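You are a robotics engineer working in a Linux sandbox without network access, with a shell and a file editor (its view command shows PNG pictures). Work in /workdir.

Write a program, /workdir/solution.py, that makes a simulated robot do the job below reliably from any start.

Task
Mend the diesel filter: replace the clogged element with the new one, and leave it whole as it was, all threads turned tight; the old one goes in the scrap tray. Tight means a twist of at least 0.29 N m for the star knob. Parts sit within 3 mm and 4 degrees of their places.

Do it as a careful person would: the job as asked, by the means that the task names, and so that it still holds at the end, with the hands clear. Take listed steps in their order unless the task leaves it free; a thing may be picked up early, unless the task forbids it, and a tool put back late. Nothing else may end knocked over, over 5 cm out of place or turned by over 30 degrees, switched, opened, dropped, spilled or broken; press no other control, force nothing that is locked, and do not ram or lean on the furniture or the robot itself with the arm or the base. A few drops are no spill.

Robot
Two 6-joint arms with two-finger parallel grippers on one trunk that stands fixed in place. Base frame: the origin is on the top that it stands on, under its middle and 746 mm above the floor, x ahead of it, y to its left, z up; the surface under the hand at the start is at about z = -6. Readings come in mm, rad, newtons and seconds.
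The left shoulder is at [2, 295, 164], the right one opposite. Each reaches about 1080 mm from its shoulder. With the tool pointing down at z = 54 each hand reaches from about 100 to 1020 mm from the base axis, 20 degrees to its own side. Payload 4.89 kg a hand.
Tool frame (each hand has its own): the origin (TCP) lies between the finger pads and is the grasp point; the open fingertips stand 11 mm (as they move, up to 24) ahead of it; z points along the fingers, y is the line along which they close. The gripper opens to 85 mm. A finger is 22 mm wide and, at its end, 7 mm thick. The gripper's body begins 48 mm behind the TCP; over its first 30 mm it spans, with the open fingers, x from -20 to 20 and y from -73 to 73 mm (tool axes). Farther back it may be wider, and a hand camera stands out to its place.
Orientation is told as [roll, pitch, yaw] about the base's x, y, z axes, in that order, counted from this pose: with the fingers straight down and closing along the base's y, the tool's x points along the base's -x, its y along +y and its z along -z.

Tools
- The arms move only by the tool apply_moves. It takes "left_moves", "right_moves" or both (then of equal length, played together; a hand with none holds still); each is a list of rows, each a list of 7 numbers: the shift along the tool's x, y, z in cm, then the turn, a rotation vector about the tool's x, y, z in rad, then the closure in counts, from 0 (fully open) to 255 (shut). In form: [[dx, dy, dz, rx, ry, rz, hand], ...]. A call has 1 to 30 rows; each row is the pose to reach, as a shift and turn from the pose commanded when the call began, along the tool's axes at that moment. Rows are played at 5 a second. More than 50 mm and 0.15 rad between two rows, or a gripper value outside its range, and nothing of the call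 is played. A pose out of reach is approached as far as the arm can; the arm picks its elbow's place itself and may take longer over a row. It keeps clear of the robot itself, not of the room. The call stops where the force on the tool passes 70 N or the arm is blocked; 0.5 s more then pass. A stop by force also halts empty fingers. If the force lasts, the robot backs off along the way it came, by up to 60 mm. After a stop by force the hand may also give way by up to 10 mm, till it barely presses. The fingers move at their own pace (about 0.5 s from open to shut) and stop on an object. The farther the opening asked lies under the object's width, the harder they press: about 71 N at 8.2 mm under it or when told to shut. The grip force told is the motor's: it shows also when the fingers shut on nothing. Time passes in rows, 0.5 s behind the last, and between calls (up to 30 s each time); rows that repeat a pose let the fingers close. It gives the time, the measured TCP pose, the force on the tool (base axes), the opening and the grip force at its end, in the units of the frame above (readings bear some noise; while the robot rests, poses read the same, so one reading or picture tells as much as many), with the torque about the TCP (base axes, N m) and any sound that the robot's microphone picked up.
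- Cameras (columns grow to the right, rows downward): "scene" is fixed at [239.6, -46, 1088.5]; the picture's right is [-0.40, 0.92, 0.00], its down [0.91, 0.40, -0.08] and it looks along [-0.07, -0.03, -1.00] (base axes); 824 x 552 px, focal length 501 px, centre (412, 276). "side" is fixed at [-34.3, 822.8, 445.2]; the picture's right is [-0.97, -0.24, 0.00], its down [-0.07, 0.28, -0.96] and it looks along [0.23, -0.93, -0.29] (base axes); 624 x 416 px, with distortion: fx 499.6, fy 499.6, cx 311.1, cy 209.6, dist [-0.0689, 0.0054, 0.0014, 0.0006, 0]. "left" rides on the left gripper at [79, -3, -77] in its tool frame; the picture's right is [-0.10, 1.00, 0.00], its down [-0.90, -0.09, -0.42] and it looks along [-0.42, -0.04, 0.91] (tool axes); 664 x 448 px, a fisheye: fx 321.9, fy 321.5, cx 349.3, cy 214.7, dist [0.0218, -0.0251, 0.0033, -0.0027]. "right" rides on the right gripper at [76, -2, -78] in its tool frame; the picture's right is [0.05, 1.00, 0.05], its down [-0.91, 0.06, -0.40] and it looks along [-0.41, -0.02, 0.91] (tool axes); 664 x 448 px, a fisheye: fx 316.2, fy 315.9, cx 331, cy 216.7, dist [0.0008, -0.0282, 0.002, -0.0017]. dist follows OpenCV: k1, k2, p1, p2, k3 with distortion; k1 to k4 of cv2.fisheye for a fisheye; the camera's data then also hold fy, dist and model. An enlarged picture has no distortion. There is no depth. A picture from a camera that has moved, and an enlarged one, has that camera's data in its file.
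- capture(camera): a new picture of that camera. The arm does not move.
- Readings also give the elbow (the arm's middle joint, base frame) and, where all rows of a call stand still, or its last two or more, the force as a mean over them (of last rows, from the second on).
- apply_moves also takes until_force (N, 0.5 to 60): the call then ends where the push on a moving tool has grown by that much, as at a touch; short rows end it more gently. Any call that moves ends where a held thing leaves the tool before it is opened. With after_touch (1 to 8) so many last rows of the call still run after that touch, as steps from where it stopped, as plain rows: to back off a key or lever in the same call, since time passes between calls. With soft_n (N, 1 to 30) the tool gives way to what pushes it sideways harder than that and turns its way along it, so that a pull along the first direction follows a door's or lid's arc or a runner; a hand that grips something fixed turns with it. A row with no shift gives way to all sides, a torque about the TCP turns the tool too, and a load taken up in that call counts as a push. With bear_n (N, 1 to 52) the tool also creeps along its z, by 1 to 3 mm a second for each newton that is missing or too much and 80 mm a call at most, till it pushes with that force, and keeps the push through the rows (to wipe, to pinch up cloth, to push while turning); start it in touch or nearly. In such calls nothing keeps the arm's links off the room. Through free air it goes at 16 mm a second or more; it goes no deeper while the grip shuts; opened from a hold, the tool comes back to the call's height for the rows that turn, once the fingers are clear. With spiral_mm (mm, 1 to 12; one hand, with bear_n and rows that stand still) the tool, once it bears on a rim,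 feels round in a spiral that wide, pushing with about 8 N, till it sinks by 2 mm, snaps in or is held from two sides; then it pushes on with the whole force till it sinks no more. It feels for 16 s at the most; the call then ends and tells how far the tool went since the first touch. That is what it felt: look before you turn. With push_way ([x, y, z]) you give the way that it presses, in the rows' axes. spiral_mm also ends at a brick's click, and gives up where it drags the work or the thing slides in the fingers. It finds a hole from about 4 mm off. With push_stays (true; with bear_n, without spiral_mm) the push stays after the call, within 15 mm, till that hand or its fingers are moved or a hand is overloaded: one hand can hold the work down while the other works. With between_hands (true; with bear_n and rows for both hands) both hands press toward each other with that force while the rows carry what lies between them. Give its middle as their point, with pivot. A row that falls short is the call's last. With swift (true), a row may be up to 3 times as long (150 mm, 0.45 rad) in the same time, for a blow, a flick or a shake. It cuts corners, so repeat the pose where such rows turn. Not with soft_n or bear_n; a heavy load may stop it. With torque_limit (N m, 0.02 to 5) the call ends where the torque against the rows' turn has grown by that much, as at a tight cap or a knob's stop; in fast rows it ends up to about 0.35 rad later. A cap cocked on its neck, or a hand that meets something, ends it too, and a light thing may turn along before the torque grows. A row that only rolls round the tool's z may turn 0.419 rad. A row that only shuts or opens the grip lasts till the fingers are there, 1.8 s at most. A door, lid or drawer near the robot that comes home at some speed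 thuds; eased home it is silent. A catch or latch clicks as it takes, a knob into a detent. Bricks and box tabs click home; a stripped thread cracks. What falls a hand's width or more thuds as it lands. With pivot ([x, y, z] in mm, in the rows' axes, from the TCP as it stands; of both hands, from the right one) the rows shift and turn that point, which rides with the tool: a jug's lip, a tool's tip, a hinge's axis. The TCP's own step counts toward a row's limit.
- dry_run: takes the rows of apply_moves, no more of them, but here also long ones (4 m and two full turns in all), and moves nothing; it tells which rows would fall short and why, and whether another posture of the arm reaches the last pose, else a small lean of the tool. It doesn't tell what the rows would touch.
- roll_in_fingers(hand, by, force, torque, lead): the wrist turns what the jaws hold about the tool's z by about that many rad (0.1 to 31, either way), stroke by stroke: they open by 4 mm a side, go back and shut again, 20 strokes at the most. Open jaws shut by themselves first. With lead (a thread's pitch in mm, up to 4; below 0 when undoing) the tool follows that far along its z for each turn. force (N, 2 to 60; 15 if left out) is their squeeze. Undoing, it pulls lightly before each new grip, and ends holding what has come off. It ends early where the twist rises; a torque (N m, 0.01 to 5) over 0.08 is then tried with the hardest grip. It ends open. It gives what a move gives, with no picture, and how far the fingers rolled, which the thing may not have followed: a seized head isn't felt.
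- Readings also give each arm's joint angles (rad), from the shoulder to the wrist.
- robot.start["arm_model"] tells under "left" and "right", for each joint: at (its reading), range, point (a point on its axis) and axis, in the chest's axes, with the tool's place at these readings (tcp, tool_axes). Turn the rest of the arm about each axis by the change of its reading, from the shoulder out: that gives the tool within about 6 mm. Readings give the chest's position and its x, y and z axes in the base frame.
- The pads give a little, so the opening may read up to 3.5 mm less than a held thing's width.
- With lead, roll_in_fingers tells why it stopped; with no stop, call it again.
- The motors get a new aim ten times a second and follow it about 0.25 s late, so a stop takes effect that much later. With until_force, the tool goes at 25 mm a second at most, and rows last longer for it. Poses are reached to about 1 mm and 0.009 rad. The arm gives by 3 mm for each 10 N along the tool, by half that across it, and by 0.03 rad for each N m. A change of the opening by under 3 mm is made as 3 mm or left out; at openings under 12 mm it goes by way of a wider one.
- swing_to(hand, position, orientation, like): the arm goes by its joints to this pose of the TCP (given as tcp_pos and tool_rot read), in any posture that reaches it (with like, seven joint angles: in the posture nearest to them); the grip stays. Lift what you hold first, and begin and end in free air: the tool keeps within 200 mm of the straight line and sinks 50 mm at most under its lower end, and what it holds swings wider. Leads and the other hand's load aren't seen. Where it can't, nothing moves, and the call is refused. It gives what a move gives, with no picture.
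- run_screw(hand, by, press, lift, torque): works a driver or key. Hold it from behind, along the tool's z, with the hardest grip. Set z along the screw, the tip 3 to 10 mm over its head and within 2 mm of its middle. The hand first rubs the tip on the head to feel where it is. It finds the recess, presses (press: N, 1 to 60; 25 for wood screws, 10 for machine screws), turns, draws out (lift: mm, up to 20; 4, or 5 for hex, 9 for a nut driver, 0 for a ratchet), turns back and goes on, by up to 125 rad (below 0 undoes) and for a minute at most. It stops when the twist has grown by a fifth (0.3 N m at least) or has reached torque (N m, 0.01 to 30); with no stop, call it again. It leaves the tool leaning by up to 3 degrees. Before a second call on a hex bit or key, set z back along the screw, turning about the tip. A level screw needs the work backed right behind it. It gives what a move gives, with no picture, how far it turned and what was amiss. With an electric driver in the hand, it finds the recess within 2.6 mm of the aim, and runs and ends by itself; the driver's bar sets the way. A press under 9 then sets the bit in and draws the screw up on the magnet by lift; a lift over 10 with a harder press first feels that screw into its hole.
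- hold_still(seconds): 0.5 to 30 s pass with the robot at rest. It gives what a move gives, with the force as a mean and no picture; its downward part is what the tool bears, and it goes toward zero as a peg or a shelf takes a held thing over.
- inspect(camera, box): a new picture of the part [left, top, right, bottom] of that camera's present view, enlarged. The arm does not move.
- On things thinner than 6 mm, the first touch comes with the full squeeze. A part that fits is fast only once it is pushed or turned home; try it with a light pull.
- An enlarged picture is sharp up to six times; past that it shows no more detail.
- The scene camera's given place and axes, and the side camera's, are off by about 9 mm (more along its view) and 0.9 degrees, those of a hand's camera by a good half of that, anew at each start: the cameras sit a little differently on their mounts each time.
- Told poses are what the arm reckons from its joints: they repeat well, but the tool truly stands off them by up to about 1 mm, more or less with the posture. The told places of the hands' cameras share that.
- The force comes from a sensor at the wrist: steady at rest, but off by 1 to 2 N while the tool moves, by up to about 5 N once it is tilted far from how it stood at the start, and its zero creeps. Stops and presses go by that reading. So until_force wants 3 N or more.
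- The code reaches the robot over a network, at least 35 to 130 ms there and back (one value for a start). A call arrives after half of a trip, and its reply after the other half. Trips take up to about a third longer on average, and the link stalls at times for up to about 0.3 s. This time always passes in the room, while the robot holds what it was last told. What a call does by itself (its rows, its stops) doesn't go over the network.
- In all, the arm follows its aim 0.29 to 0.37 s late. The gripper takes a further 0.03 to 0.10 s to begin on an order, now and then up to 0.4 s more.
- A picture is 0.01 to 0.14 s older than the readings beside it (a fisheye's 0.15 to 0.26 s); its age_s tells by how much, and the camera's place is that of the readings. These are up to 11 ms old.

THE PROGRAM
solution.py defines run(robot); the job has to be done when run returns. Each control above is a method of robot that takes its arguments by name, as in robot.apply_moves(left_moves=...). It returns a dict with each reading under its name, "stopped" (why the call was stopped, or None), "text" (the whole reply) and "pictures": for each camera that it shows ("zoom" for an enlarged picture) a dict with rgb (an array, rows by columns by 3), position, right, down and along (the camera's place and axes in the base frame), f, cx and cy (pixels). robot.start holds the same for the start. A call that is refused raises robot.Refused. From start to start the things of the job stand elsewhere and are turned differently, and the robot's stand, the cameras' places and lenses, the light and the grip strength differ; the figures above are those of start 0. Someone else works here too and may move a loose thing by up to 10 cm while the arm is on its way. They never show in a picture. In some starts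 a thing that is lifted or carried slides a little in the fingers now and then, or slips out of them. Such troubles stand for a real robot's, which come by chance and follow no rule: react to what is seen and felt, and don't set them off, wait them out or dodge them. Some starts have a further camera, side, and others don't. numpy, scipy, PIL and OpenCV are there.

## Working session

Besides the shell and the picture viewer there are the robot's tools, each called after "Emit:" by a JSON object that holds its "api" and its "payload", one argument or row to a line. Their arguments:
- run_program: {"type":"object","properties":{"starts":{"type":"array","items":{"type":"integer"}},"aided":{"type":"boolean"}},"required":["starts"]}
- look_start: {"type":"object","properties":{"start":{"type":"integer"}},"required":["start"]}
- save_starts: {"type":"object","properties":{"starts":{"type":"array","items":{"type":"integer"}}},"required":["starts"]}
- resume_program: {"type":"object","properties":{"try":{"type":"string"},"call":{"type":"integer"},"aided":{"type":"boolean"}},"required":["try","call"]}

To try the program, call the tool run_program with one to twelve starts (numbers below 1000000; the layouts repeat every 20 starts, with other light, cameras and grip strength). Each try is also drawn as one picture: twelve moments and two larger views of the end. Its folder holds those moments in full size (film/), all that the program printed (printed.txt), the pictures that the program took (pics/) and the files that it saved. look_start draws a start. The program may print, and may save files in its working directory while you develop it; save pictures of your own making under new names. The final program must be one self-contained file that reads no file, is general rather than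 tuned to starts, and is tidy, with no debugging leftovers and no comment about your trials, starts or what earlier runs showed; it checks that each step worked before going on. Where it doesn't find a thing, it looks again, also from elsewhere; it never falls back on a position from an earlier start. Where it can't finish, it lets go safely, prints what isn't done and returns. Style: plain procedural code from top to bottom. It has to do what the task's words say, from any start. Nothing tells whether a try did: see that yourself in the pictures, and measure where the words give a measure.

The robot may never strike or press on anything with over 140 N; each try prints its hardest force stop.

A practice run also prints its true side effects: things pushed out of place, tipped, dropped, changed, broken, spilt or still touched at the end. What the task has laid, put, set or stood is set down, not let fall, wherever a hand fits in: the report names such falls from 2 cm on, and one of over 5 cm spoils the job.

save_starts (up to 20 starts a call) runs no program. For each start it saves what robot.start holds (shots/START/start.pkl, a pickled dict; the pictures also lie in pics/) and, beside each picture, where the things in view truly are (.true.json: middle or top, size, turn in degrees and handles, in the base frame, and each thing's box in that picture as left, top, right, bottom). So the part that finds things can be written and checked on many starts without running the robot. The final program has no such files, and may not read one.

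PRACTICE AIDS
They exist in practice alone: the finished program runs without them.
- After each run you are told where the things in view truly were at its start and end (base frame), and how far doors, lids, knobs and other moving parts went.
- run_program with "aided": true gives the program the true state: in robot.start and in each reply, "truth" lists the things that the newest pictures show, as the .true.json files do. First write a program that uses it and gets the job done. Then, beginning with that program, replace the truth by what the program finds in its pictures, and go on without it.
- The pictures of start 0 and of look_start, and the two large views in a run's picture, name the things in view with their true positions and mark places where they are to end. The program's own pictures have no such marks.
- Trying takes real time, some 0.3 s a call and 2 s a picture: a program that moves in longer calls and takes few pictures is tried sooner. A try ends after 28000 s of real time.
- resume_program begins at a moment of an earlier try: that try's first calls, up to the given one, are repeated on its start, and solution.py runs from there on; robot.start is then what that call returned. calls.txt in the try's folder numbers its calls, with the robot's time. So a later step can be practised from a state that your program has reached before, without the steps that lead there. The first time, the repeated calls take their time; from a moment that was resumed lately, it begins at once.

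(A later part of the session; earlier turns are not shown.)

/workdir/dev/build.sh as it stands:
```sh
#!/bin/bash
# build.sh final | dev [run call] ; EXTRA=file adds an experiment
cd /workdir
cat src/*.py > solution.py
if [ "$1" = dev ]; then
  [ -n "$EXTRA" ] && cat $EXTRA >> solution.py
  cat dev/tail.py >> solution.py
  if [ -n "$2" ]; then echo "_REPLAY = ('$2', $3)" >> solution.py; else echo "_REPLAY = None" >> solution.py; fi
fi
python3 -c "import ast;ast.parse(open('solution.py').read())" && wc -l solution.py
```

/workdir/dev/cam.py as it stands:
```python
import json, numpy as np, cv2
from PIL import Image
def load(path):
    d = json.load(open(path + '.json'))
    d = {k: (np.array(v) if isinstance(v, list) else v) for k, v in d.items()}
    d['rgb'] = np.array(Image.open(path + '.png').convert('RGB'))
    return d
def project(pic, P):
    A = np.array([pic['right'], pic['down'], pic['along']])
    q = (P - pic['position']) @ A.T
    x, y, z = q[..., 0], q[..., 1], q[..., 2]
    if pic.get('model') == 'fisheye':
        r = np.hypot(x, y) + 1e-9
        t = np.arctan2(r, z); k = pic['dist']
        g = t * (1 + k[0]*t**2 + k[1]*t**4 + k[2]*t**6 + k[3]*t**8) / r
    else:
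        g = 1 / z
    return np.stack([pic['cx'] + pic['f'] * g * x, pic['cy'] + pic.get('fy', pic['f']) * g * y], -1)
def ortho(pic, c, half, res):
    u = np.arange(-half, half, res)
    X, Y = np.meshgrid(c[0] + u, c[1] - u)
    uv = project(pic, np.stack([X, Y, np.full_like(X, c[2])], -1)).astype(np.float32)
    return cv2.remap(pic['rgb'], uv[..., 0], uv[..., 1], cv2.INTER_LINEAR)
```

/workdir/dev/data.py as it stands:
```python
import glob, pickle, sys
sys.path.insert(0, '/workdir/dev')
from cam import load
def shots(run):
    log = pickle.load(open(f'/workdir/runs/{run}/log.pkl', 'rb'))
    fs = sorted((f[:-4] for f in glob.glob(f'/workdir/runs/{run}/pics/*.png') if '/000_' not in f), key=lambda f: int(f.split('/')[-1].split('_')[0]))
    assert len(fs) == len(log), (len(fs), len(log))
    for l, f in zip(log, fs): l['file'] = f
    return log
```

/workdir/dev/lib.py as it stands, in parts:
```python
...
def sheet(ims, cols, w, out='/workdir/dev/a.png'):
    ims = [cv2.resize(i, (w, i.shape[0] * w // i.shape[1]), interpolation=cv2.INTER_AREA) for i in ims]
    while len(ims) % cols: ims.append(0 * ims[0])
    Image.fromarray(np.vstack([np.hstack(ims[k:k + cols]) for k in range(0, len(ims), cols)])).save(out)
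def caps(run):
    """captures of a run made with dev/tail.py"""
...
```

Emit:
{"api": "run_program", "payload": {
  "starts": [1010,1011,1012,1013,1014,1015,1016,1017,1018,1019]
}}

```text
start 1010: the program ran to its end; ended at 594 s after 295 calls; force stops 0; side effects: none; picture: runs/049_start1010/film.png
truly, at the start (base frame, mm): diesel filter housing middle [328.0, 10.0, 79.0], turned -27.0 degrees; element middle [398.0, -238.0, 41.0], turned 108.0 degrees; filter cover middle [328.0, 10.0, 112.0], turned -27.0 degrees; star knob middle [329.0, 11.0, 153.0], turned 28.0 degrees; scrap top [327.0, 245.0, 3.0], turned -106.0 degrees; diesel element carton middle [616.0, 381.0, 46.0], turned 153.0 degrees; leaflet middle [610.0, -2.0, 124.0], turned -100.0 degrees; scrap tray middle [327.0, 245.0, 17.0], turned -106.0 degrees; fuse chart middle [905.0, -171.0, 130.0], turned 84.0 degrees
truly, at the end (base frame, mm): diesel filter housing middle [330.0, 10.0, 79.0], turned -27.0 degrees; element middle [330.0, 10.0, 74.0], turned 119.0 degrees; filter cover middle [330.0, 10.0, 112.0], turned -27.0 degrees; star knob middle [331.0, 10.0, 152.0], turned -20.0 degrees; clogged element middle [327.0, 245.0, 45.0], turned 75.0 degrees; scrap top [327.0, 245.0, 3.0], turned -106.0 degrees; leaflet middle [610.0, -2.0, 124.0], turned -100.0 degrees; scrap tray middle [327.0, 245.0, 17.0], turned -106.0 degrees; timing gear middle [123.0, 232.0, 12.0], turned -108.0 degrees
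The knob is turned to 0.45 N m.
The element is replaced and the filter is whole again.

start 1011: the program ran to its end; ended at 633 s after 323 calls; force stops 0; side effects: none; picture: runs/049_start1011/film.png
truly, at the start (base frame, mm): diesel filter housing middle [376.0, -68.0, 80.0], turned -94.0 degrees; element middle [233.0, -273.0, 40.0], turned -27.0 degrees; filter cover middle [376.0, -68.0, 115.0], turned -94.0 degrees; star knob middle [376.0, -67.0, 157.0], turned 72.0 degrees; scrap top [331.0, 209.0, 0.0], turned -84.0 degrees; leaflet middle [590.0, -52.0, 139.0], turned -95.0 degrees; diesel element carton middle [619.0, 354.0, 43.0], turned -143.0 degrees; scrap tray middle [331.0, 209.0, 15.0], turned -84.0 degrees
truly, at the end (base frame, mm): diesel filter housing middle [372.0, -69.0, 80.0], turned -95.0 degrees; element middle [372.0, -69.0, 75.0], turned 17.0 degrees; filter cover middle [372.0, -69.0, 115.0], turned -95.0 degrees; star knob middle [371.0, -69.0, 157.0], turned -153.0 degrees; clogged element middle [331.0, 209.0, 44.0], turned -42.0 degrees; scrap top [331.0, 209.0, 0.0], turned -84.0 degrees; leaflet middle [590.0, -52.0, 139.0], turned -95.0 degrees; scrap tray middle [331.0, 209.0, 15.0], turned -84.0 degrees
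The knob is turned to 0.50 N m.
The element is replaced and the filter is whole again.

start 1012: the program ran to its end; ended at 635 s after 319 calls; force stops 0; side effects: none; picture: runs/049_start1012/film.png
truly, at the start (base frame, mm): diesel filter housing middle [300.0, -46.0, 75.0], turned -85.0 degrees; element middle [215.0, -325.0, 39.0], turned 144.0 degrees; filter cover middle [300.0, -46.0, 107.0], turned -85.0 degrees; star knob middle [299.0, -47.0, 146.0], turned -121.0 degrees; scrap top [268.0, 254.0, 3.0], turned -78.0 degrees; leaflet middle [529.0, -49.0, 127.0], turned -96.0 degrees
truly, at the end (base frame, mm): diesel filter housing middle [292.0, -61.0, 75.0], turned -87.0 degrees; element middle [292.0, -61.0, 71.0], turned -151.0 degrees; filter cover middle [292.0, -62.0, 107.0], turned -88.0 degrees; star knob middle [293.0, -61.0, 145.0], turned 7.0 degrees; clogged element middle [268.0, 254.0, 43.0], turned 70.0 degrees; scrap top [268.0, 254.0, 3.0], turned -78.0 degrees; leaflet middle [529.0, -49.0, 127.0], turned -96.0 degrees; scrap tray middle [268.0, 254.0, 18.0], turned -78.0 degrees
The knob is turned to 0.49 N m.
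The element is replaced and the filter is whole again.

start 1013: the program ran to its end; ended at 641 s after 321 calls; force stops 0; side effects: none; picture: runs/049_start1013/film.png
truly, at the start (base frame, mm): diesel filter housing middle [218.0, -34.0, 75.0], turned -107.0 degrees; element middle [219.0, -264.0, 36.0], turned -7.0 degrees; filter cover middle [218.0, -34.0, 110.0], turned -107.0 degrees; star knob middle [219.0, -33.0, 152.0], turned 82.0 degrees; scrap top [245.0, 253.0, -4.0], turned -77.0 degrees; leaflet middle [473.0, 105.0, 126.0], turned -82.0 degrees; diesel element carton middle [483.0, 408.0, 39.0], turned 145.0 degrees; scrap tray middle [245.0, 253.0, 10.0], turned -77.0 degrees
truly, at the end (base frame, mm): diesel filter housing middle [210.0, -18.0, 75.0], turned -109.0 degrees; element middle [210.0, -19.0, 71.0], turned 36.0 degrees; filter cover middle [210.0, -19.0, 110.0], turned -89.0 degrees; star knob middle [209.0, -18.0, 151.0], turned -174.0 degrees; clogged element middle [245.0, 254.0, 40.0], turned 54.0 degrees; scrap top [245.0, 253.0, -4.0], turned -77.0 degrees; leaflet middle [473.0, 105.0, 126.0], turned -82.0 degrees; scrap tray middle [245.0, 253.0, 10.0], turned -77.0 degrees
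The knob is turned to 0.44 N m.
The element is replaced and the filter is whole again.

start 1014: the program ran to its end; ended at 713 s after 343 calls; force stops 0; side effects: none; picture: runs/049_start1014/film.png
truly, at the start (base frame, mm): diesel filter housing middle [268.0, 12.0, 72.0], turned -145.0 degrees; element middle [240.0, -261.0, 35.0], turned -98.0 degrees; filter cover middle [268.0, 12.0, 105.0], turned -145.0 degrees; star knob middle [267.0, 12.0, 144.0], turned -167.0 degrees; scrap top [285.0, 241.0, -1.0], turned -89.0 degrees; leaflet middle [542.0, -26.0, 136.0], turned -77.0 degrees; diesel element carton middle [436.0, 393.0, 45.0], turned 132.0 degrees; fuse chart middle [897.0, -53.0, 119.0], turned 77.0 degrees
truly, at the end (base frame, mm): diesel filter housing middle [240.0, 15.0, 72.0], turned -148.0 degrees; element middle [241.0, 15.0, 68.0], turned -78.0 degrees; filter cover middle [241.0, 15.0, 105.0], turned -149.0 degrees; star knob middle [240.0, 15.0, 143.0], turned -135.0 degrees; clogged element middle [288.0, 242.0, 40.0], turned -13.0 degrees; scrap top [285.0, 241.0, -1.0], turned -89.0 degrees; leaflet middle [542.0, -26.0, 136.0], turned -77.0 degrees; scrap tray middle [285.0, 241.0, 13.0], turned -89.0 degrees
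The knob is turned to 0.43 N m.
The element is replaced and the filter is whole again.

start 1015: the program ran to its end; ended at 547 s after 292 calls; force stops 0; side effects: none; picture: runs/049_start1015/film.png
truly, at the start (base frame, mm): diesel filter housing middle [300.0, 25.0, 76.0], turned -87.0 degrees; element middle [414.0, -195.0, 37.0], turned 67.0 degrees; filter cover middle [300.0, 25.0, 110.0], turned -87.0 degrees; star knob middle [299.0, 24.0, 152.0], turned -121.0 degrees; scrap top [367.0, 236.0, -2.0], turned -90.0 degrees; diesel element carton middle [542.0, 408.0, 48.0], turned 153.0 degrees; leaflet middle [570.0, 69.0, 135.0], turned -88.0 degrees; scrap tray middle [367.0, 236.0, 11.0], turned -90.0 degrees
truly, at the end (base frame, mm): diesel filter housing middle [303.0, 23.0, 76.0], turned -87.0 degrees; element middle [302.0, 23.0, 71.0], turned 123.0 degrees; filter cover middle [303.0, 22.0, 110.0], turned -87.0 degrees; star knob middle [302.0, 22.0, 151.0], turned -161.0 degrees; clogged element middle [368.0, 235.0, 41.0], turned -54.0 degrees; scrap top [367.0, 236.0, -2.0], turned -90.0 degrees; leaflet middle [570.0, 69.0, 135.0], turned -88.0 degrees; scrap tray middle [367.0, 236.0, 11.0], turned -90.0 degrees; timing gear middle [84.0, 262.0, 7.0], turned -36.0 degrees
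The knob is turned to 0.46 N m.
The element is replaced and the filter is whole again.

start 1016: the program ran to its end; ended at 753 s after 347 calls; force stops 0; side effects: none; picture: runs/049_start1016/film.png
truly, at the start (base frame, mm): diesel filter housing middle [308.0, -144.0, 83.0], turned -116.0 degrees; element middle [255.0, -344.0, 43.0], turned -178.0 degrees; filter cover middle [308.0, -144.0, 119.0], turned -116.0 degrees; star knob middle [307.0, -144.0, 162.0], turned 121.0 degrees; scrap top [316.0, 193.0, 3.0], turned -93.0 degrees; leaflet middle [554.0, -71.0, 134.0], turned -101.0 degrees
truly, at the end (base frame, mm): diesel filter housing middle [311.0, -145.0, 83.0], turned -116.0 degrees; element middle [311.0, -145.0, 79.0], turned 52.0 degrees; filter cover middle [311.0, -145.0, 119.0], turned -116.0 degrees; star knob middle [310.0, -146.0, 160.0], turned -118.0 degrees; clogged element middle [316.0, 193.0, 47.0], turned 22.0 degrees; scrap top [316.0, 193.0, 3.0], turned -93.0 degrees; leaflet middle [554.0, -71.0, 134.0], turned -101.0 degrees; scrap tray middle [316.0, 193.0, 16.0], turned -93.0 degrees
Trying again: the new element slipped out of the fingers.
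The knob is turned to 0.44 N m.
The element is replaced and the filter is whole again.

start 1017: the program ran to its end; ended at 605 s after 323 calls; force stops 0; side effects: none; picture: runs/049_start1017/film.png
truly, at the start (base frame, mm): diesel filter housing middle [383.0, -94.0, 68.0], turned -74.0 degrees; element middle [227.0, -194.0, 32.0], turned 17.0 degrees; filter cover middle [383.0, -94.0, 100.0], turned -74.0 degrees; star knob middle [383.0, -95.0, 139.0], turned -82.0 degrees; scrap top [290.0, 161.0, -4.0], turned -79.0 degrees; leaflet middle [596.0, -28.0, 126.0], turned -90.0 degrees; diesel element carton middle [508.0, 274.0, 40.0], turned 180.0 degrees; scrap tray middle [290.0, 161.0, 9.0], turned -79.0 degrees
truly, at the end (base frame, mm): diesel filter housing middle [382.0, -97.0, 68.0], turned -75.0 degrees; element middle [382.0, -97.0, 64.0], turned 67.0 degrees; filter cover middle [382.0, -98.0, 100.0], turned -75.0 degrees; star knob middle [383.0, -97.0, 137.0], turned -37.0 degrees; clogged element middle [291.0, 161.0, 36.0], turned -100.0 degrees; scrap top [290.0, 161.0, -4.0], turned -79.0 degrees; leaflet middle [596.0, -28.0, 126.0], turned -90.0 degrees; scrap tray middle [290.0, 161.0, 9.0], turned -79.0 degrees; diesel element carton middle [508.0, 274.0, 40.0], turned 180.0 degrees
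The knob is turned to 0.83 N m.
The element is replaced and the filter is whole again.

start 1018: the program ran to its end; ended at 558 s after 282 calls; force stops 0; side effects: none; picture: runs/049_start1018/film.png
truly, at the start (base frame, mm): diesel filter housing middle [353.0, 24.0, 73.0], turned -110.0 degrees; element middle [273.0, -273.0, 36.0], turned 141.0 degrees; filter cover middle [353.0, 24.0, 106.0], turned -110.0 degrees; star knob middle [354.0, 24.0, 146.0], turned 39.0 degrees; scrap top [299.0, 245.0, -1.0], turned -86.0 degrees; leaflet middle [621.0, -16.0, 118.0], turned -82.0 degrees; diesel element carton middle [448.0, 451.0, 44.0], turned -113.0 degrees; scrap tray middle [299.0, 245.0, 12.0], turned -86.0 degrees
truly, at the end (base frame, mm): diesel filter housing middle [356.0, 23.0, 73.0], turned -110.0 degrees; element middle [355.0, 23.0, 69.0], turned -172.0 degrees; filter cover middle [356.0, 23.0, 106.0], turned -107.0 degrees; star knob middle [357.0, 23.0, 144.0], turned -49.0 degrees; clogged element middle [297.0, 245.0, 40.0], turned -84.0 degrees; scrap top [299.0, 245.0, -1.0], turned -86.0 degrees; leaflet middle [621.0, -16.0, 118.0], turned -82.0 degrees; scrap tray middle [299.0, 245.0, 12.0], turned -86.0 degrees
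The knob is turned to 0.48 N m.
The element is replaced and the filter is whole again.

start 1019: the program ran to its end; ended at 555 s after 285 calls; force stops 0; side effects: none; picture: runs/049_start1019/film.png
truly, at the start (base frame, mm): diesel filter housing middle [226.0, -102.0, 70.0], turned -56.0 degrees; element middle [217.0, -286.0, 33.0], turned -141.0 degrees; filter cover middle [226.0, -102.0, 103.0], turned -56.0 degrees; star knob middle [225.0, -102.0, 144.0], turned 165.0 degrees; scrap top [260.0, 233.0, -4.0], turned -102.0 degrees; leaflet middle [523.0, -1.0, 133.0], turned -81.0 degrees; diesel element carton middle [447.0, 334.0, 46.0], turned -175.0 degrees
truly, at the end (base frame, mm): diesel filter housing middle [229.0, -102.0, 70.0], turned -56.0 degrees; element middle [229.0, -102.0, 66.0], turned -75.0 degrees; filter cover middle [229.0, -102.0, 103.0], turned -52.0 degrees; star knob middle [229.0, -103.0, 142.0], turned -98.0 degrees; clogged element middle [261.0, 233.0, 37.0], turned 77.0 degrees; scrap top [260.0, 233.0, -4.0], turned -102.0 degrees; leaflet middle [523.0, -1.0, 133.0], turned -81.0 degrees; scrap tray middle [260.0, 233.0, 9.0], turned -102.0 degrees
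The knob is turned to 0.50 N m.
The element is replaced and the filter is whole again.
```

```bash
cd /workdir && tail -32 runs/049_start1017/calls.txt | cut -c1-200; cat dev/resume.py; ls runs/049_start1013/pics | sed -n '5,16p' | tr '\n' ' '; dev/build.sh dev
```

```text
292 553.6 s apply_moves
293 555.3 s apply_moves
294 556.6 s apply_moves
295 558.1 s apply_moves
296 561.7 s apply_moves
297 565.4 s apply_moves
298 569.0 s apply_moves
299 572.8 s apply_moves
300 574.5 s apply_moves
301 576.1 s apply_moves
302 579.3 s apply_moves
303 579.3 s capture
304 580.7 s apply_moves
305 582.6 s apply_moves
306 583.9 s apply_moves
307 585.4 s apply_moves
308 587.2 s apply_moves
309 588.9 s apply_moves
310 589.9 s apply_moves
311 591.8 s apply_moves
312 591.8 s capture
313 593.0 s apply_moves
314 594.1 s apply_moves
315 595.4 s apply_moves
316 596.8 s apply_moves
317 597.7 s apply_moves
318 598.6 s apply_moves
319 600.3 s apply_moves
320 601.8 s apply_moves
321 603.2 s apply_moves
322 604.5 s apply_moves
323 604.5 s capture


def _resume(robot, run, n):
    """state as of the last capture up to call n, with the present readings"""
    log = pickle.load(open(f'/workdir/runs/{run}/log.pkl', 'rb'))
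    e = [e for e in log if e['kind'] == 'capture' and e['n'] <= n][-1]
    S.update(e['S']); S.update(robot=robot, reply=robot.start, room=np.load(f'/workdir/runs/{run}/room.npy'))
    if 'fix' not in S: S['fix'] = S['fixes']['left']
    S.update(hands={'right': {'aim': None, 'held': None, 'opening': 85}}, aim=hand_pose())
def _yaws():
    look(); a, b = (_D['now'][_N[k]]['yaw'] for k in ('housing', 'knob'))
    return 'plate %d rel %d' % (a, wrapped(b - a, 360))
def _lay(name, rest, spot=None, wrist=0.0):
    """lay a part on its side or top by a reversed hand-over"""
    take(name)
    meeting, pitch = MEETINGS[rest]
    make_way(); S['opening'] = OPENINGS[name]
    down = pointing_down(heading(meeting)); halfway = down @ turned(pitch / 2 * Y); travel(meeting, down)
    for tool in (halfway, down @ turned(pitch * Y)): swivel(turn_of(S['aim'][1].T @ tool), 0.12)
    tcp, tool = hand_pose(); width, height, aside, ahead = HOLDS[name][rest]
    p = tcp + ahead * tool[:, 2] + S['scale'] * (aside * tool[:, 1] - height * Z); across = bearing(tool[:, 1])
    use('left'); t = pointing_down(heading(p) + wrapped(across - heading(p), np.pi))
    go(*holding_at(p + 45 * tool[:, 2], t)); go(*holding_at(p, t), until_force=6); p, R = held_pose()
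    use('right'); set_opening(width * S['scale'] - 8 if 'element' in name else 0); tcp, tool = hand_pose()
    S.update({'held': name, 'held width': reading('width'), 'in hand': ((p - tcp) @ tool, tool.T @ R)})
    use('left'); let_go(); make_way()
    for tool in (halfway, down): swivel(turn_of(S['aim'][1].T @ tool), 0.12)
    spot = free_spot(name, []) if spot is None else spot
    tool = pointing_down(heading(spot) + wrist); travel(at_height(spot, S['table'] + 90), tool)
    reach(at_height(spot, S['table'] + 22), tool, step=4, until_force=4)
    S['places'][name] = held_pose(); let_go(); rise(); park(); use('left')
    print('laid at call', _D['n'])
000_scene.json 000_scene.png 000_side.json 000_side.png 007_left.json 007_left.png 009_left.json 009_left.png 012_left.json 012_left.png 014_left.json 014_left.png 1655 solution.py
```

Emit:
{"api": "run_program", "payload": {
  "starts": [1017,1014,1006],
  "aided": true
}}

```text
start 1017: the program ran to its end; ended at 622 s after 333 calls; force stops 0; side effects: none; picture: runs/050_start1017/film.png
truly, at the start (base frame, mm): diesel filter housing middle [383.0, -94.0, 68.0], turned -74.0 degrees; element middle [227.0, -194.0, 32.0], turned 17.0 degrees; filter cover middle [383.0, -94.0, 100.0], turned -74.0 degrees; star knob middle [383.0, -95.0, 139.0], turned -82.0 degrees; scrap top [290.0, 161.0, -4.0], turned -79.0 degrees; leaflet middle [596.0, -28.0, 126.0], turned -90.0 degrees; diesel element carton middle [508.0, 274.0, 40.0], turned 180.0 degrees; scrap tray middle [290.0, 161.0, 9.0], turned -79.0 degrees
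truly, at the end (base frame, mm): diesel filter housing middle [382.0, -98.0, 68.0], turned -74.0 degrees; element middle [382.0, -99.0, 64.0], turned 68.0 degrees; filter cover middle [382.0, -99.0, 100.0], turned -74.0 degrees; star knob middle [383.0, -99.0, 137.0], turned -9.0 degrees; clogged element middle [290.0, 162.0, 36.0], turned -99.0 degrees; scrap top [290.0, 161.0, -4.0], turned -79.0 degrees; leaflet middle [596.0, -28.0, 126.0], turned -90.0 degrees; scrap tray middle [290.0, 161.0, 9.0], turned -79.0 degrees; diesel element carton middle [508.0, 274.0, 40.0], turned 180.0 degrees
The knob is turned to 0.47 N m.
The element is replaced and the filter is whole again.
calls 333 cpu 22

start 1014: the program ran to its end; ended at 669 s after 330 calls; force stops 0; side effects: none; picture: runs/050_start1014/film.png
truly, at the start (base frame, mm): diesel filter housing middle [268.0, 12.0, 72.0], turned -145.0 degrees; element middle [240.0, -261.0, 35.0], turned -98.0 degrees; filter cover middle [268.0, 12.0, 105.0], turned -145.0 degrees; star knob middle [267.0, 12.0, 144.0], turned -167.0 degrees; scrap top [285.0, 241.0, -1.0], turned -89.0 degrees; leaflet middle [542.0, -26.0, 136.0], turned -77.0 degrees; diesel element carton middle [436.0, 393.0, 45.0], turned 132.0 degrees; fuse chart middle [897.0, -53.0, 119.0], turned 77.0 degrees
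truly, at the end (base frame, mm): diesel filter housing middle [268.0, 20.0, 72.0], turned -149.0 degrees; element middle [268.0, 21.0, 68.0], turned -74.0 degrees; filter cover middle [269.0, 20.0, 105.0], turned -150.0 degrees; star knob middle [268.0, 19.0, 143.0], turned -109.0 degrees; clogged element middle [287.0, 242.0, 40.0], turned -16.0 degrees; scrap top [285.0, 241.0, -1.0], turned -89.0 degrees; leaflet middle [542.0, -26.0, 136.0], turned -77.0 degrees; scrap tray middle [285.0, 241.0, 13.0], turned -89.0 degrees
The knob is turned to 0.46 N m.
The element is replaced and the filter is whole again.
calls 330 cpu 33

start 1006: the program ran to its end; ended at 715 s after 343 calls; force stops 0; side effects: none; picture: runs/050_start1006/film.png
truly, at the start (base frame, mm): diesel filter housing middle [339.0, -34.0, 82.0], turned -92.0 degrees; element middle [449.0, -211.0, 42.0], turned 64.0 degrees; filter cover middle [339.0, -34.0, 117.0], turned -92.0 degrees; star knob middle [339.0, -35.0, 159.0], turned -92.0 degrees; scrap top [376.0, 226.0, 2.0], turned -94.0 degrees; leaflet middle [653.0, 19.0, 141.0], turned -92.0 degrees; diesel element carton middle [585.0, 356.0, 46.0], turned -128.0 degrees; scrap tray middle [376.0, 226.0, 17.0], turned -94.0 degrees
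truly, at the end (base frame, mm): diesel filter housing middle [339.0, -35.0, 82.0], turned -93.0 degrees; element middle [339.0, -36.0, 77.0], turned 57.0 degrees; filter cover middle [338.0, -35.0, 117.0], turned -86.0 degrees; star knob middle [339.0, -36.0, 159.0], turned -90.0 degrees; clogged element middle [377.0, 227.0, 46.0], turned 22.0 degrees; scrap top [376.0, 226.0, 2.0], turned -94.0 degrees; leaflet middle [653.0, 19.0, 141.0], turned -92.0 degrees; scrap tray middle [376.0, 226.0, 17.0], turned -94.0 degrees
The knob is turned to 0.49 N m.
The element is replaced and the filter is whole again.
calls 343 cpu 19
```

```bash
cd /workdir && tail -32 runs/050_start1017/out.txt | grep -v "search\|see_filter" | cut -c1-230 | sed -e 's/  */ /g'; cat > solution.py <<'EOF'
import numpy as np
def run(robot):
    r = robot.start
    def show(r): print(r['left_tcp_pos'], r['left_tool_rot'], r['left_force'], r['left_wrist_torque'], r['left_width'], r['left_grip_force'], r.get('stopped'), [l for l in r['text'].split('\n') if 'heard' in l])
    show(r)
    for k in range(14):
        r = robot.apply_moves(left_moves=[[0, 0, 0, 0, 0, 0.04, 255]], bear_n=25 + 1.5 * k); show(r)
EOF
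```

```text
311 595 . 4 {'bear_n': 28.0} [385.3, -98.5, 156.9] [0.002, 0.004, 1.581] F [-9.1, 3.6, 28.2] Tz 0.02 w 37.1 63.0 
312 596 . 15 {'bear_n': 28.0, 'torque_limit': 0.12} [384.6, -97.7, 156.6] [0.004, 0.005, 1.197] F [-5.2, 4.8, 3.3] Tz -0.13 w 37.1 62.6 stopped in row 7 (left hand): the torque grew by the amount asked; the commanded pose is 
313 598 . 5 {'bear_n': 1} [384.4, -97.6, 156.6] [0.002, 0.004, 1.203] F [-6.5, 3.9, 2.7] Tz -0.04 w 37.1 63.1 
314 600 . 1 [384.4, -97.6, 156.6] [0.003, 0.005, 1.203] F [-1.4, -0.5, -0.8] Tz -0.01 w 64.0 0.0 
314 602 > grip_knob 0.0
315 602 . 5 [384.3, -98.2, 156.3] [-0.005, 0.0, -0.785] F [-1.3, -0.2, -1.0] Tz -0.01 w 64.0 0.0 
316 603 = see_knob_on_stud gap -0.5 true 126.0 plate -73.0 knob 10.0
316 603 = see_knob_on_stud gap -0.5 true 126.0 plate -73.0 knob 10.0
317 603 . 3 [385.1, -98.2, 154.9] [-0.005, 0.002, -0.591] F [-1.0, -0.7, -1.1] Tz 0.0 w 64.0 0.1 
318 605 . 1 [385.5, -97.3, 155.5] [0.0, 0.0, -0.59] F [3.6, 3.2, -0.7] Tz 0.09 w 37.1 62.4 
319 607 . 1 [385.1, -97.5, 155.5] [0.0, 0.0, -0.59] F [-0.6, 3.5, 0.1] Tz 0.06 w 37.1 62.9 
320 607 . 4 {'bear_n': 28.0} [385.0, -97.6, 155.3] [0.0, 0.0, -0.59] F [-6.7, 6.1, 29.2] Tz -0.14 w 37.1 62.9 
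321 609 . 1 {'bear_n': 28.0} [385.0, -97.7, 155.1] [0.004, 0.0, -0.633] F [-6.6, 5.6, 28.5] Tz -0.01 w 37.1 62.4 
322 610 . 1 {'bear_n': 28.0} [384.8, -97.7, 154.9] [0.002, -0.002, -0.668] F [-4.4, 7.6, 29.5] Tz 0.24 w 37.1 62.8 
323 611 . 1 {'bear_n': 28.0} [384.9, -97.8, 154.8] [0.004, -0.002, -0.707] F [-5.6, 4.7, 26.2] Tz 0.14 w 37.1 62.6 
324 612 . 1 {'bear_n': 28.0} [384.9, -97.8, 154.6] [0.002, -0.002, -0.747] F [-6.8, 4.6, 28.0] Tz 0.14 w 37.1 62.7 
325 612 . 1 {'bear_n': 28.0} [384.9, -97.9, 154.6] [0.0, -0.003, -0.785] F [-5.0, 6.1, 27.3] Tz 0.15 w 37.1 63.0 
326 613 . 1 {'bear_n': 28.0} [384.9, -97.9, 154.5] [0.0, -0.004, -0.824] F [-6.2, 5.7, 27.2] Tz 0.36 w 37.1 61.9 
327 614 . 1 {'bear_n': 30.5} [384.9, -98.0, 154.4] [0.0, -0.003, -0.859] F [-3.8, 6.3, 28.0] Tz 0.48 w 37.1 61.6 
328 615 . 1 {'bear_n': 33.0} [385.0, -98.1, 154.5] [0.0, -0.001, -0.897] F [-6.3, 8.1, 33.7] Tz 0.46 w 37.1 61.6 
329 616 . 5 {'bear_n': 1} [383.9, -98.6, 154.1] [-0.002, -0.002, -0.915] F [-4.1, -1.8, 2.0] Tz 0.1 w 37.1 61.0 
330 618 . 1 [383.7, -99.0, 154.0] [-0.002, 0.0, -0.915] F [-0.6, -0.3, -1.2] Tz -0.01 w 64.3 0.0 
330 619 > find_filter
331 619 . 4 [384.2, -98.0, 196.4] [-0.002, -0.002, -0.915] F [-0.9, 0.1, -1.0] Tz -0.02 w 64.3 0.1 
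332 621 . 3 [421.4, -132.4, 206.4] [0.0, 0.001, -0.787] F [-1.3, 0.0, -1.3] Tz 0.01 w 64.3 0.0 
333 622 = see_knob_on_stud gap -2.1 true 126.0 plate -74.0 knob -9.0
333 622 = see_knob_on_stud gap -2.1 true 126.0 plate -74.0 knob -9.0
333 622 > stand_clear
```

Emit:
{"api": "resume_program", "payload": {
  "try": "049_start1017",
  "call": 316
}}

```text
start 1017: the program ran to its end; ended at 609 s after 14 calls; force stops 0; side effects: df knob is still touched; picture: runs/051_start1017/film.png
truly, at the start (base frame, mm): diesel filter housing middle [383.0, -94.0, 68.0], turned -74.0 degrees; element middle [227.0, -194.0, 32.0], turned 17.0 degrees; filter cover middle [383.0, -94.0, 100.0], turned -74.0 degrees; star knob middle [383.0, -95.0, 139.0], turned -82.0 degrees; scrap top [290.0, 161.0, -4.0], turned -79.0 degrees; leaflet middle [596.0, -28.0, 126.0], turned -90.0 degrees; diesel element carton middle [508.0, 274.0, 40.0], turned 180.0 degrees; scrap tray middle [290.0, 161.0, 9.0], turned -79.0 degrees
truly, at the end (base frame, mm): diesel filter housing middle [383.0, -97.0, 68.0], turned -73.0 degrees; element middle [383.0, -97.0, 64.0], turned 69.0 degrees; filter cover middle [383.0, -98.0, 100.0], turned -74.0 degrees; star knob middle [384.0, -98.0, 137.0], turned -41.0 degrees; clogged element middle [291.0, 161.0, 36.0], turned -100.0 degrees; scrap top [290.0, 161.0, -4.0], turned -79.0 degrees; leaflet middle [596.0, -28.0, 126.0], turned -90.0 degrees; scrap tray middle [290.0, 161.0, 9.0], turned -79.0 degrees; diesel element carton middle [508.0, 274.0, 40.0], turned 180.0 degrees
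[383.2, -98.0, 154.7] [-0.003, -0.005, -0.873] [-7.4, 3.9, 26.9] [0.59, -0.86, 0.37] 37.1 63.3 None []
[383.2, -98.0, 154.6] [-0.002, -0.005, -0.881] [-5.2, 4.7, 25.7] [-0.08, 0.48, 1.15] 37.1 63.3 None []
[383.1, -97.9, 154.6] [-0.002, -0.009, -0.915] [-7.6, 3.9, 26.7] [0.44, -0.22, 1.14] 37.1 62.4 None []
[383.2, -98.0, 154.5] [-0.005, -0.009, -0.957] [-7.0, 1.6, 28.1] [0.01, 0.15, 1.45] 37.1 62.3 None []
[383.3, -98.0, 154.4] [-0.009, -0.011, -0.993] [-6.9, 1.2, 27.0] [-0.06, 0.22, 1.47] 37.1 63.0 None []
[383.5, -97.9, 154.0] [-0.005, -0.007, -1.039] [-7.9, 2.1, 30.1] [0.1, 0.0, 1.37] 37.1 62.7 None []
[383.6, -98.0, 153.5] [-0.007, -0.009, -1.084] [-7.6, 1.9, 31.0] [0.1, 0.08, 1.16] 37.8 63.1 None []
[383.6, -97.9, 153.5] [-0.003, -0.014, -1.119] [-5.2, 2.4, 31.5] [-0.07, -0.05, 1.17] 37.8 62.3 None []
[383.7, -98.0, 153.1] [-0.002, -0.013, -1.169] [-5.4, 2.9, 34.4] [0.0, -0.06, 1.03] 37.8 62.2 None []
[384.0, -98.5, 152.8] [-0.002, -0.014, -1.208] [-6.2, 3.0, 36.4] [-0.05, 0.01, 1.02] 37.1 62.6 None []
[384.1, -98.6, 152.4] [-0.002, -0.019, -1.255] [-6.1, 3.4, 36.6] [-0.2, 0.11, 0.74] 37.1 63.2 None []
[384.3, -98.8, 151.6] [-0.002, -0.012, -1.301] [-5.6, 3.4, 39.6] [0.12, 0.12, 0.63] 37.1 62.9 None []
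[384.4, -98.9, 151.3] [-0.002, -0.014, -1.339] [-5.7, 3.4, 36.6] [-0.21, -0.2, 0.6] 36.8 62.5 None []
[384.6, -99.3, 151.4] [-0.007, -0.016, -1.372] [-4.2, -0.8, 43.5] [0.06, 0.57, 0.94] 36.5 62.8 None []
[384.7, -99.6, 151.3] [-0.009, -0.016, -1.4] [-3.7, -1.9, 42.3] [0.16, 0.5, 1.13] 36.5 62.7 None []
```

```bash
cd /workdir && cat > solution.py <<'EOF'
import numpy as np
def run(robot):
    r = robot.start
    def yaws():
        t = {x['name']: x for x in robot.capture(camera='left')['truth']}
        a, b = t['diesel filter housing']['yaw'], t['star knob']['yaw']; return a, b - a
    def show(r): print(r['left_tool_rot'][2], r['left_force'][2], r['left_wrist_torque'][2], r['left_width'], [l for l in r['text'].split('\n') if 'heard' in l], yaws())
    show(r)
    for k in range(12):
        r = robot.apply_moves(left_moves=[[0, 0, 0, 0, 0, 0.04, 255]], bear_n=min(33 + 1.5 * k, 40)); show(r)
EOF
for r in runs/043_start8? runs/043_start9? runs/035_start8? runs/050*; do echo $(basename $r) $(tail -28 $r/out.txt | grep " 1 {'bear_n'" | sed -e 's/.*Tz \([-0-9.]*\).*/\1/') $(grep see_knob_on_stud $r/out.txt | tail -3 | sed -e 's/.*plate//' | uniq); done
```

```text
043_start83 0.19 0.3 0.29 0.39 0.46 0.52 -162.0 knob 175.0 -162.0 knob 162.0
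043_start84 0.23 0.22 0.31 0.33 0.36 0.0 0.55 0.45 -59.0 knob -2.0 -59.0 knob -21.0
043_start85 0.26 0.32 0.31 0.33 0.51 0.47 -88.0 knob 176.0 -88.0 knob 162.0
043_start86 -92.0 knob 169.0
043_start87 0.22 0.26 0.34 0.29 0.46 0.31 0.5 -81.0 knob 83.0 -82.0 knob 67.0
043_start88 0.25 0.22 0.38 0.47 0.46 -115.0 knob 168.0 -115.0 knob 156.0
043_start89 0.23 0.32 0.38 0.44 0.49 -72.0 knob 49.0 -73.0 knob 37.0
043_start90 0.41 0.47 0.27 0.29 0.35 0.43 0.65 -28.0 knob -43.0 -29.0 knob -50.0
043_start91 -93.0 knob 151.0
043_start92 0.26 0.34 0.39 0.38 0.2 0.41 0.45 0.44 -83.0 knob 44.0 -93.0 knob 25.0
043_start93 0.01 0.16 0.01 -0.13 0.33 0.4 0.3 0.35 0.43 -107.0 knob 94.0 -108.0 knob 73.0
043_start94 0.18 0.28 0.31 0.36 0.4 0.37 0.4 0.51 0.52 -148.0 knob -115.0 -150.0 knob -137.0
035_start80 0.12 -0.02 0.29 0.08 0.38 0.45 0.6 -178.0 knob 74.0 -177.0 knob 57.0
035_start81 0.06 0.25 0.18 0.4 0.43 0.25 0.52 -99.0 knob -179.0 -102.0 knob 164.0
035_start82 0.16 0.22 0.24 0.32 0.28 0.45 0.51 -93.0 knob -77.0 -94.0 knob -93.0
050_start1006 0.3 0.31 0.33 0.49 0.58 -93.0 knob -79.0 -93.0 knob -90.0
050_start1014 -0.08 -0.03 0.27 0.28 0.33 0.4 0.3 0.45 0.38 0.65 -145.0 knob -86.0 -149.0 knob -109.0
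050_start1017 -0.01 0.24 0.14 0.14 0.15 0.36 0.48 0.46 -73.0 knob 10.0 -74.0 knob -9.0
```

Emit:
{"api": "resume_program", "payload": {
  "try": "050_start1017",
  "call": 328,
  "aided": true
}}

```text
start 1017: the program ran to its end; ended at 627 s after 25 calls; force stops 0; side effects: df knob is still touched; picture: runs/052_start1017/film.png
truly, at the start (base frame, mm): diesel filter housing middle [383.0, -94.0, 68.0], turned -74.0 degrees; element middle [227.0, -194.0, 32.0], turned 17.0 degrees; filter cover middle [383.0, -94.0, 100.0], turned -74.0 degrees; star knob middle [383.0, -95.0, 139.0], turned -82.0 degrees; scrap top [290.0, 161.0, -4.0], turned -79.0 degrees; leaflet middle [596.0, -28.0, 126.0], turned -90.0 degrees; diesel element carton middle [508.0, 274.0, 40.0], turned 180.0 degrees; scrap tray middle [290.0, 161.0, 9.0], turned -79.0 degrees
truly, at the end (base frame, mm): diesel filter housing middle [384.0, -98.0, 68.0], turned -73.0 degrees; element middle [384.0, -98.0, 64.0], turned 69.0 degrees; filter cover middle [384.0, -99.0, 100.0], turned -74.0 degrees; star knob middle [385.0, -98.0, 137.0], turned -32.0 degrees; clogged element middle [290.0, 162.0, 36.0], turned -99.0 degrees; scrap top [290.0, 161.0, -4.0], turned -79.0 degrees; leaflet middle [596.0, -28.0, 126.0], turned -90.0 degrees; scrap tray middle [290.0, 161.0, 9.0], turned -79.0 degrees; diesel element carton middle [508.0, 274.0, 40.0], turned 180.0 degrees
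-0.897 33.7 0.46 37.1 [] (-73.0, 65.0)
-0.937 35.2 0.51 37.1 [] (-73.0, 63.0)
-0.974 32.2 0.64 37.1 [] (-73.0, 61.0)
-1.009 34.7 0.76 37.1 [] (-73.0, 59.0)
-1.051 36.5 0.77 37.1 [] (-73.0, 56.0)
-1.087 35.5 0.92 37.1 [] (-73.0, 54.0)
-1.122 39.4 0.92 37.1 [] (-73.0, 52.0)
-1.157 41.5 1.0 37.1 [] (-73.0, 51.0)
-1.201 40.4 1.06 37.1 [] (-73.0, 48.0)
-1.239 38.6 1.11 37.1 [] (-73.0, 46.0)
-1.276 37.7 1.2 37.1 [] (-73.0, 44.0)
-1.31 40.6 1.21 37.1 [] (-73.0, 43.0)
-1.354 37.9 1.27 37.1 [] (-73.0, 41.0)
```

```bash
cd /workdir && for r in runs/043_start8[345789] runs/043_start9[0234] runs/050*; do echo $(basename $r) $(grep -m1 -B3 "bear_n" $r/out.txt | sed -e 's/.* w //' | tr '\n' ' ') $(tail -28 $r/out.txt | grep " 1 {'bear_n'" | tail -1 | awk '{print $1}'); done; sed -i 's/range(12)/range(14)/; s/0.04, 255/0.08, 255/; s/min(33 + 1.5 \* k, 40)/min(33 + 2 * k, 50)/' solution.py
```

```text
043_start83 64.4 0.1 64.4 0.1 40.2 42.0 40.2 41.4 330
043_start84 64.5 0.2 40.5 58.4 40.5 58.5 40.5 58.2 360
043_start85 64.4 0.1 40.4 78.4 40.4 48.1 40.4 48.7 372
043_start87 64.4 0.0 41.1 86.6 41.1 46.2 41.1 46.6 304
043_start88 64.3 0.0 head pan, tilt: [-0.26, 1.122] 40.8 80.0 head pan, tilt: [-0.26, 1.122] 40.8 34.7 head pan, tilt: [-0.26, 1.122] 40.8 35.0 head pan, tilt: [-0.26, 1.122] 313
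043_start89 64.4 0.0 38.8 77.4 38.8 34.0 38.8 34.1 362
043_start90 64.4 0.0 38.8 84.7 38.8 44.6 38.8 45.2 314
043_start92 64.4 0.0 37.1 60.6 37.1 37.8 37.1 38.1 353
043_start93 64.4 0.0 64.4 0.1 40.5 45.1 40.5 46.5 302
043_start94 64.3 0.1 38.0 76.5 38.0 47.4 37.6 44.2 341
050_start1006 64.4 0.2 64.4 0.1 40.8 37.8 40.8 36.9 338
050_start1014 64.4 0.0 64.4 0.1 38.1 46.4 38.1 47.2 325
050_start1017 64.3 0.0 37.1 62.3 37.1 62.8 37.1 62.4 328
```

Emit:
{"api": "resume_program", "payload": {
  "try": "043_start87",
  "call": 304,
  "aided": true
}}

```text
start 87: the program ran to its end; ended at 643 s after 29 calls; force stops 0; side effects: df knob is still touched; picture: runs/053_start87/film.png
truly, at the start (base frame, mm): diesel filter housing middle [391.0, -148.0, 83.0], turned -79.0 degrees; element middle [247.0, -139.0, 43.0], turned -29.0 degrees; filter cover middle [391.0, -148.0, 119.0], turned -79.0 degrees; star knob middle [391.0, -149.0, 160.0], turned -79.0 degrees; scrap top [338.0, 121.0, 3.0], turned -93.0 degrees; leaflet middle [637.0, -80.0, 142.0], turned -95.0 degrees; diesel element carton middle [633.0, 262.0, 48.0], turned 179.0 degrees; scrap tray middle [338.0, 121.0, 15.0], turned -93.0 degrees
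truly, at the end (base frame, mm): diesel filter housing middle [391.0, -156.0, 83.0], turned -128.0 degrees; element middle [391.0, -157.0, 79.0], turned -102.0 degrees; filter cover middle [391.0, -157.0, 119.0], turned -128.0 degrees; star knob middle [392.0, -156.0, 160.0], turned 5.0 degrees; clogged element middle [338.0, 122.0, 47.0], turned 56.0 degrees; scrap top [338.0, 121.0, 3.0], turned -93.0 degrees; leaflet middle [637.0, -80.0, 142.0], turned -95.0 degrees; scrap tray middle [338.0, 121.0, 15.0], turned -93.0 degrees
-0.916 29.4 0.5 41.1 [] (-81.0, 149.0)
-1.003 30.6 0.22 41.1 [] (-82.0, 145.0)
-1.068 32.3 0.98 41.1 [] (-83.0, 142.0)
-1.148 34.4 1.01 41.1 [] (-86.0, 140.0)
-1.225 36.4 1.02 41.1 [] (-88.0, 138.0)
-1.302 39.5 1.11 41.1 [] (-91.0, 137.0)
-1.389 40.1 1.18 41.1 [] (-96.0, 137.0)
-1.459 43.4 1.1 41.1 [] (-99.0, 136.0)
-1.546 48.1 0.73 41.1 [] (-104.0, 136.0)
-1.618 48.3 1.01 41.1 [] (-108.0, 136.0)
-1.7 51.7 1.08 41.1 [] (-112.0, 135.0)
-1.775 48.7 1.28 41.1 [] (-115.0, 134.0)
-1.862 52.0 1.07 41.1 [] (-119.0, 133.0)
-1.948 44.8 0.98 41.1 [] (-124.0, 134.0)
-2.023 49.2 1.0 41.1 [] (-128.0, 134.0)
```

```bash
cd /workdir && cat > dev/t31.py <<'EOF'
exec(open('/workdir/dev/lib.py').read())
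L = caps('050_start1006')
a = [l for l in L if 'grip_seated' in l['label']]
b = [l for l in L if 'pick_up' in l['label'] and l['S']['stack'] == ['new element']]
c = [l for l in L if 'calibrate' in l['label']]
ims = [load(l['file'])['rgb'] for l in (a[0], a[1], b[1], c[2], c[5], L[1])]
sheet([i[20:420, 120:560] for i in ims], 3, 520)
EOF
timeout 100 python3 dev/t31.py
```

```text
(no output)
```

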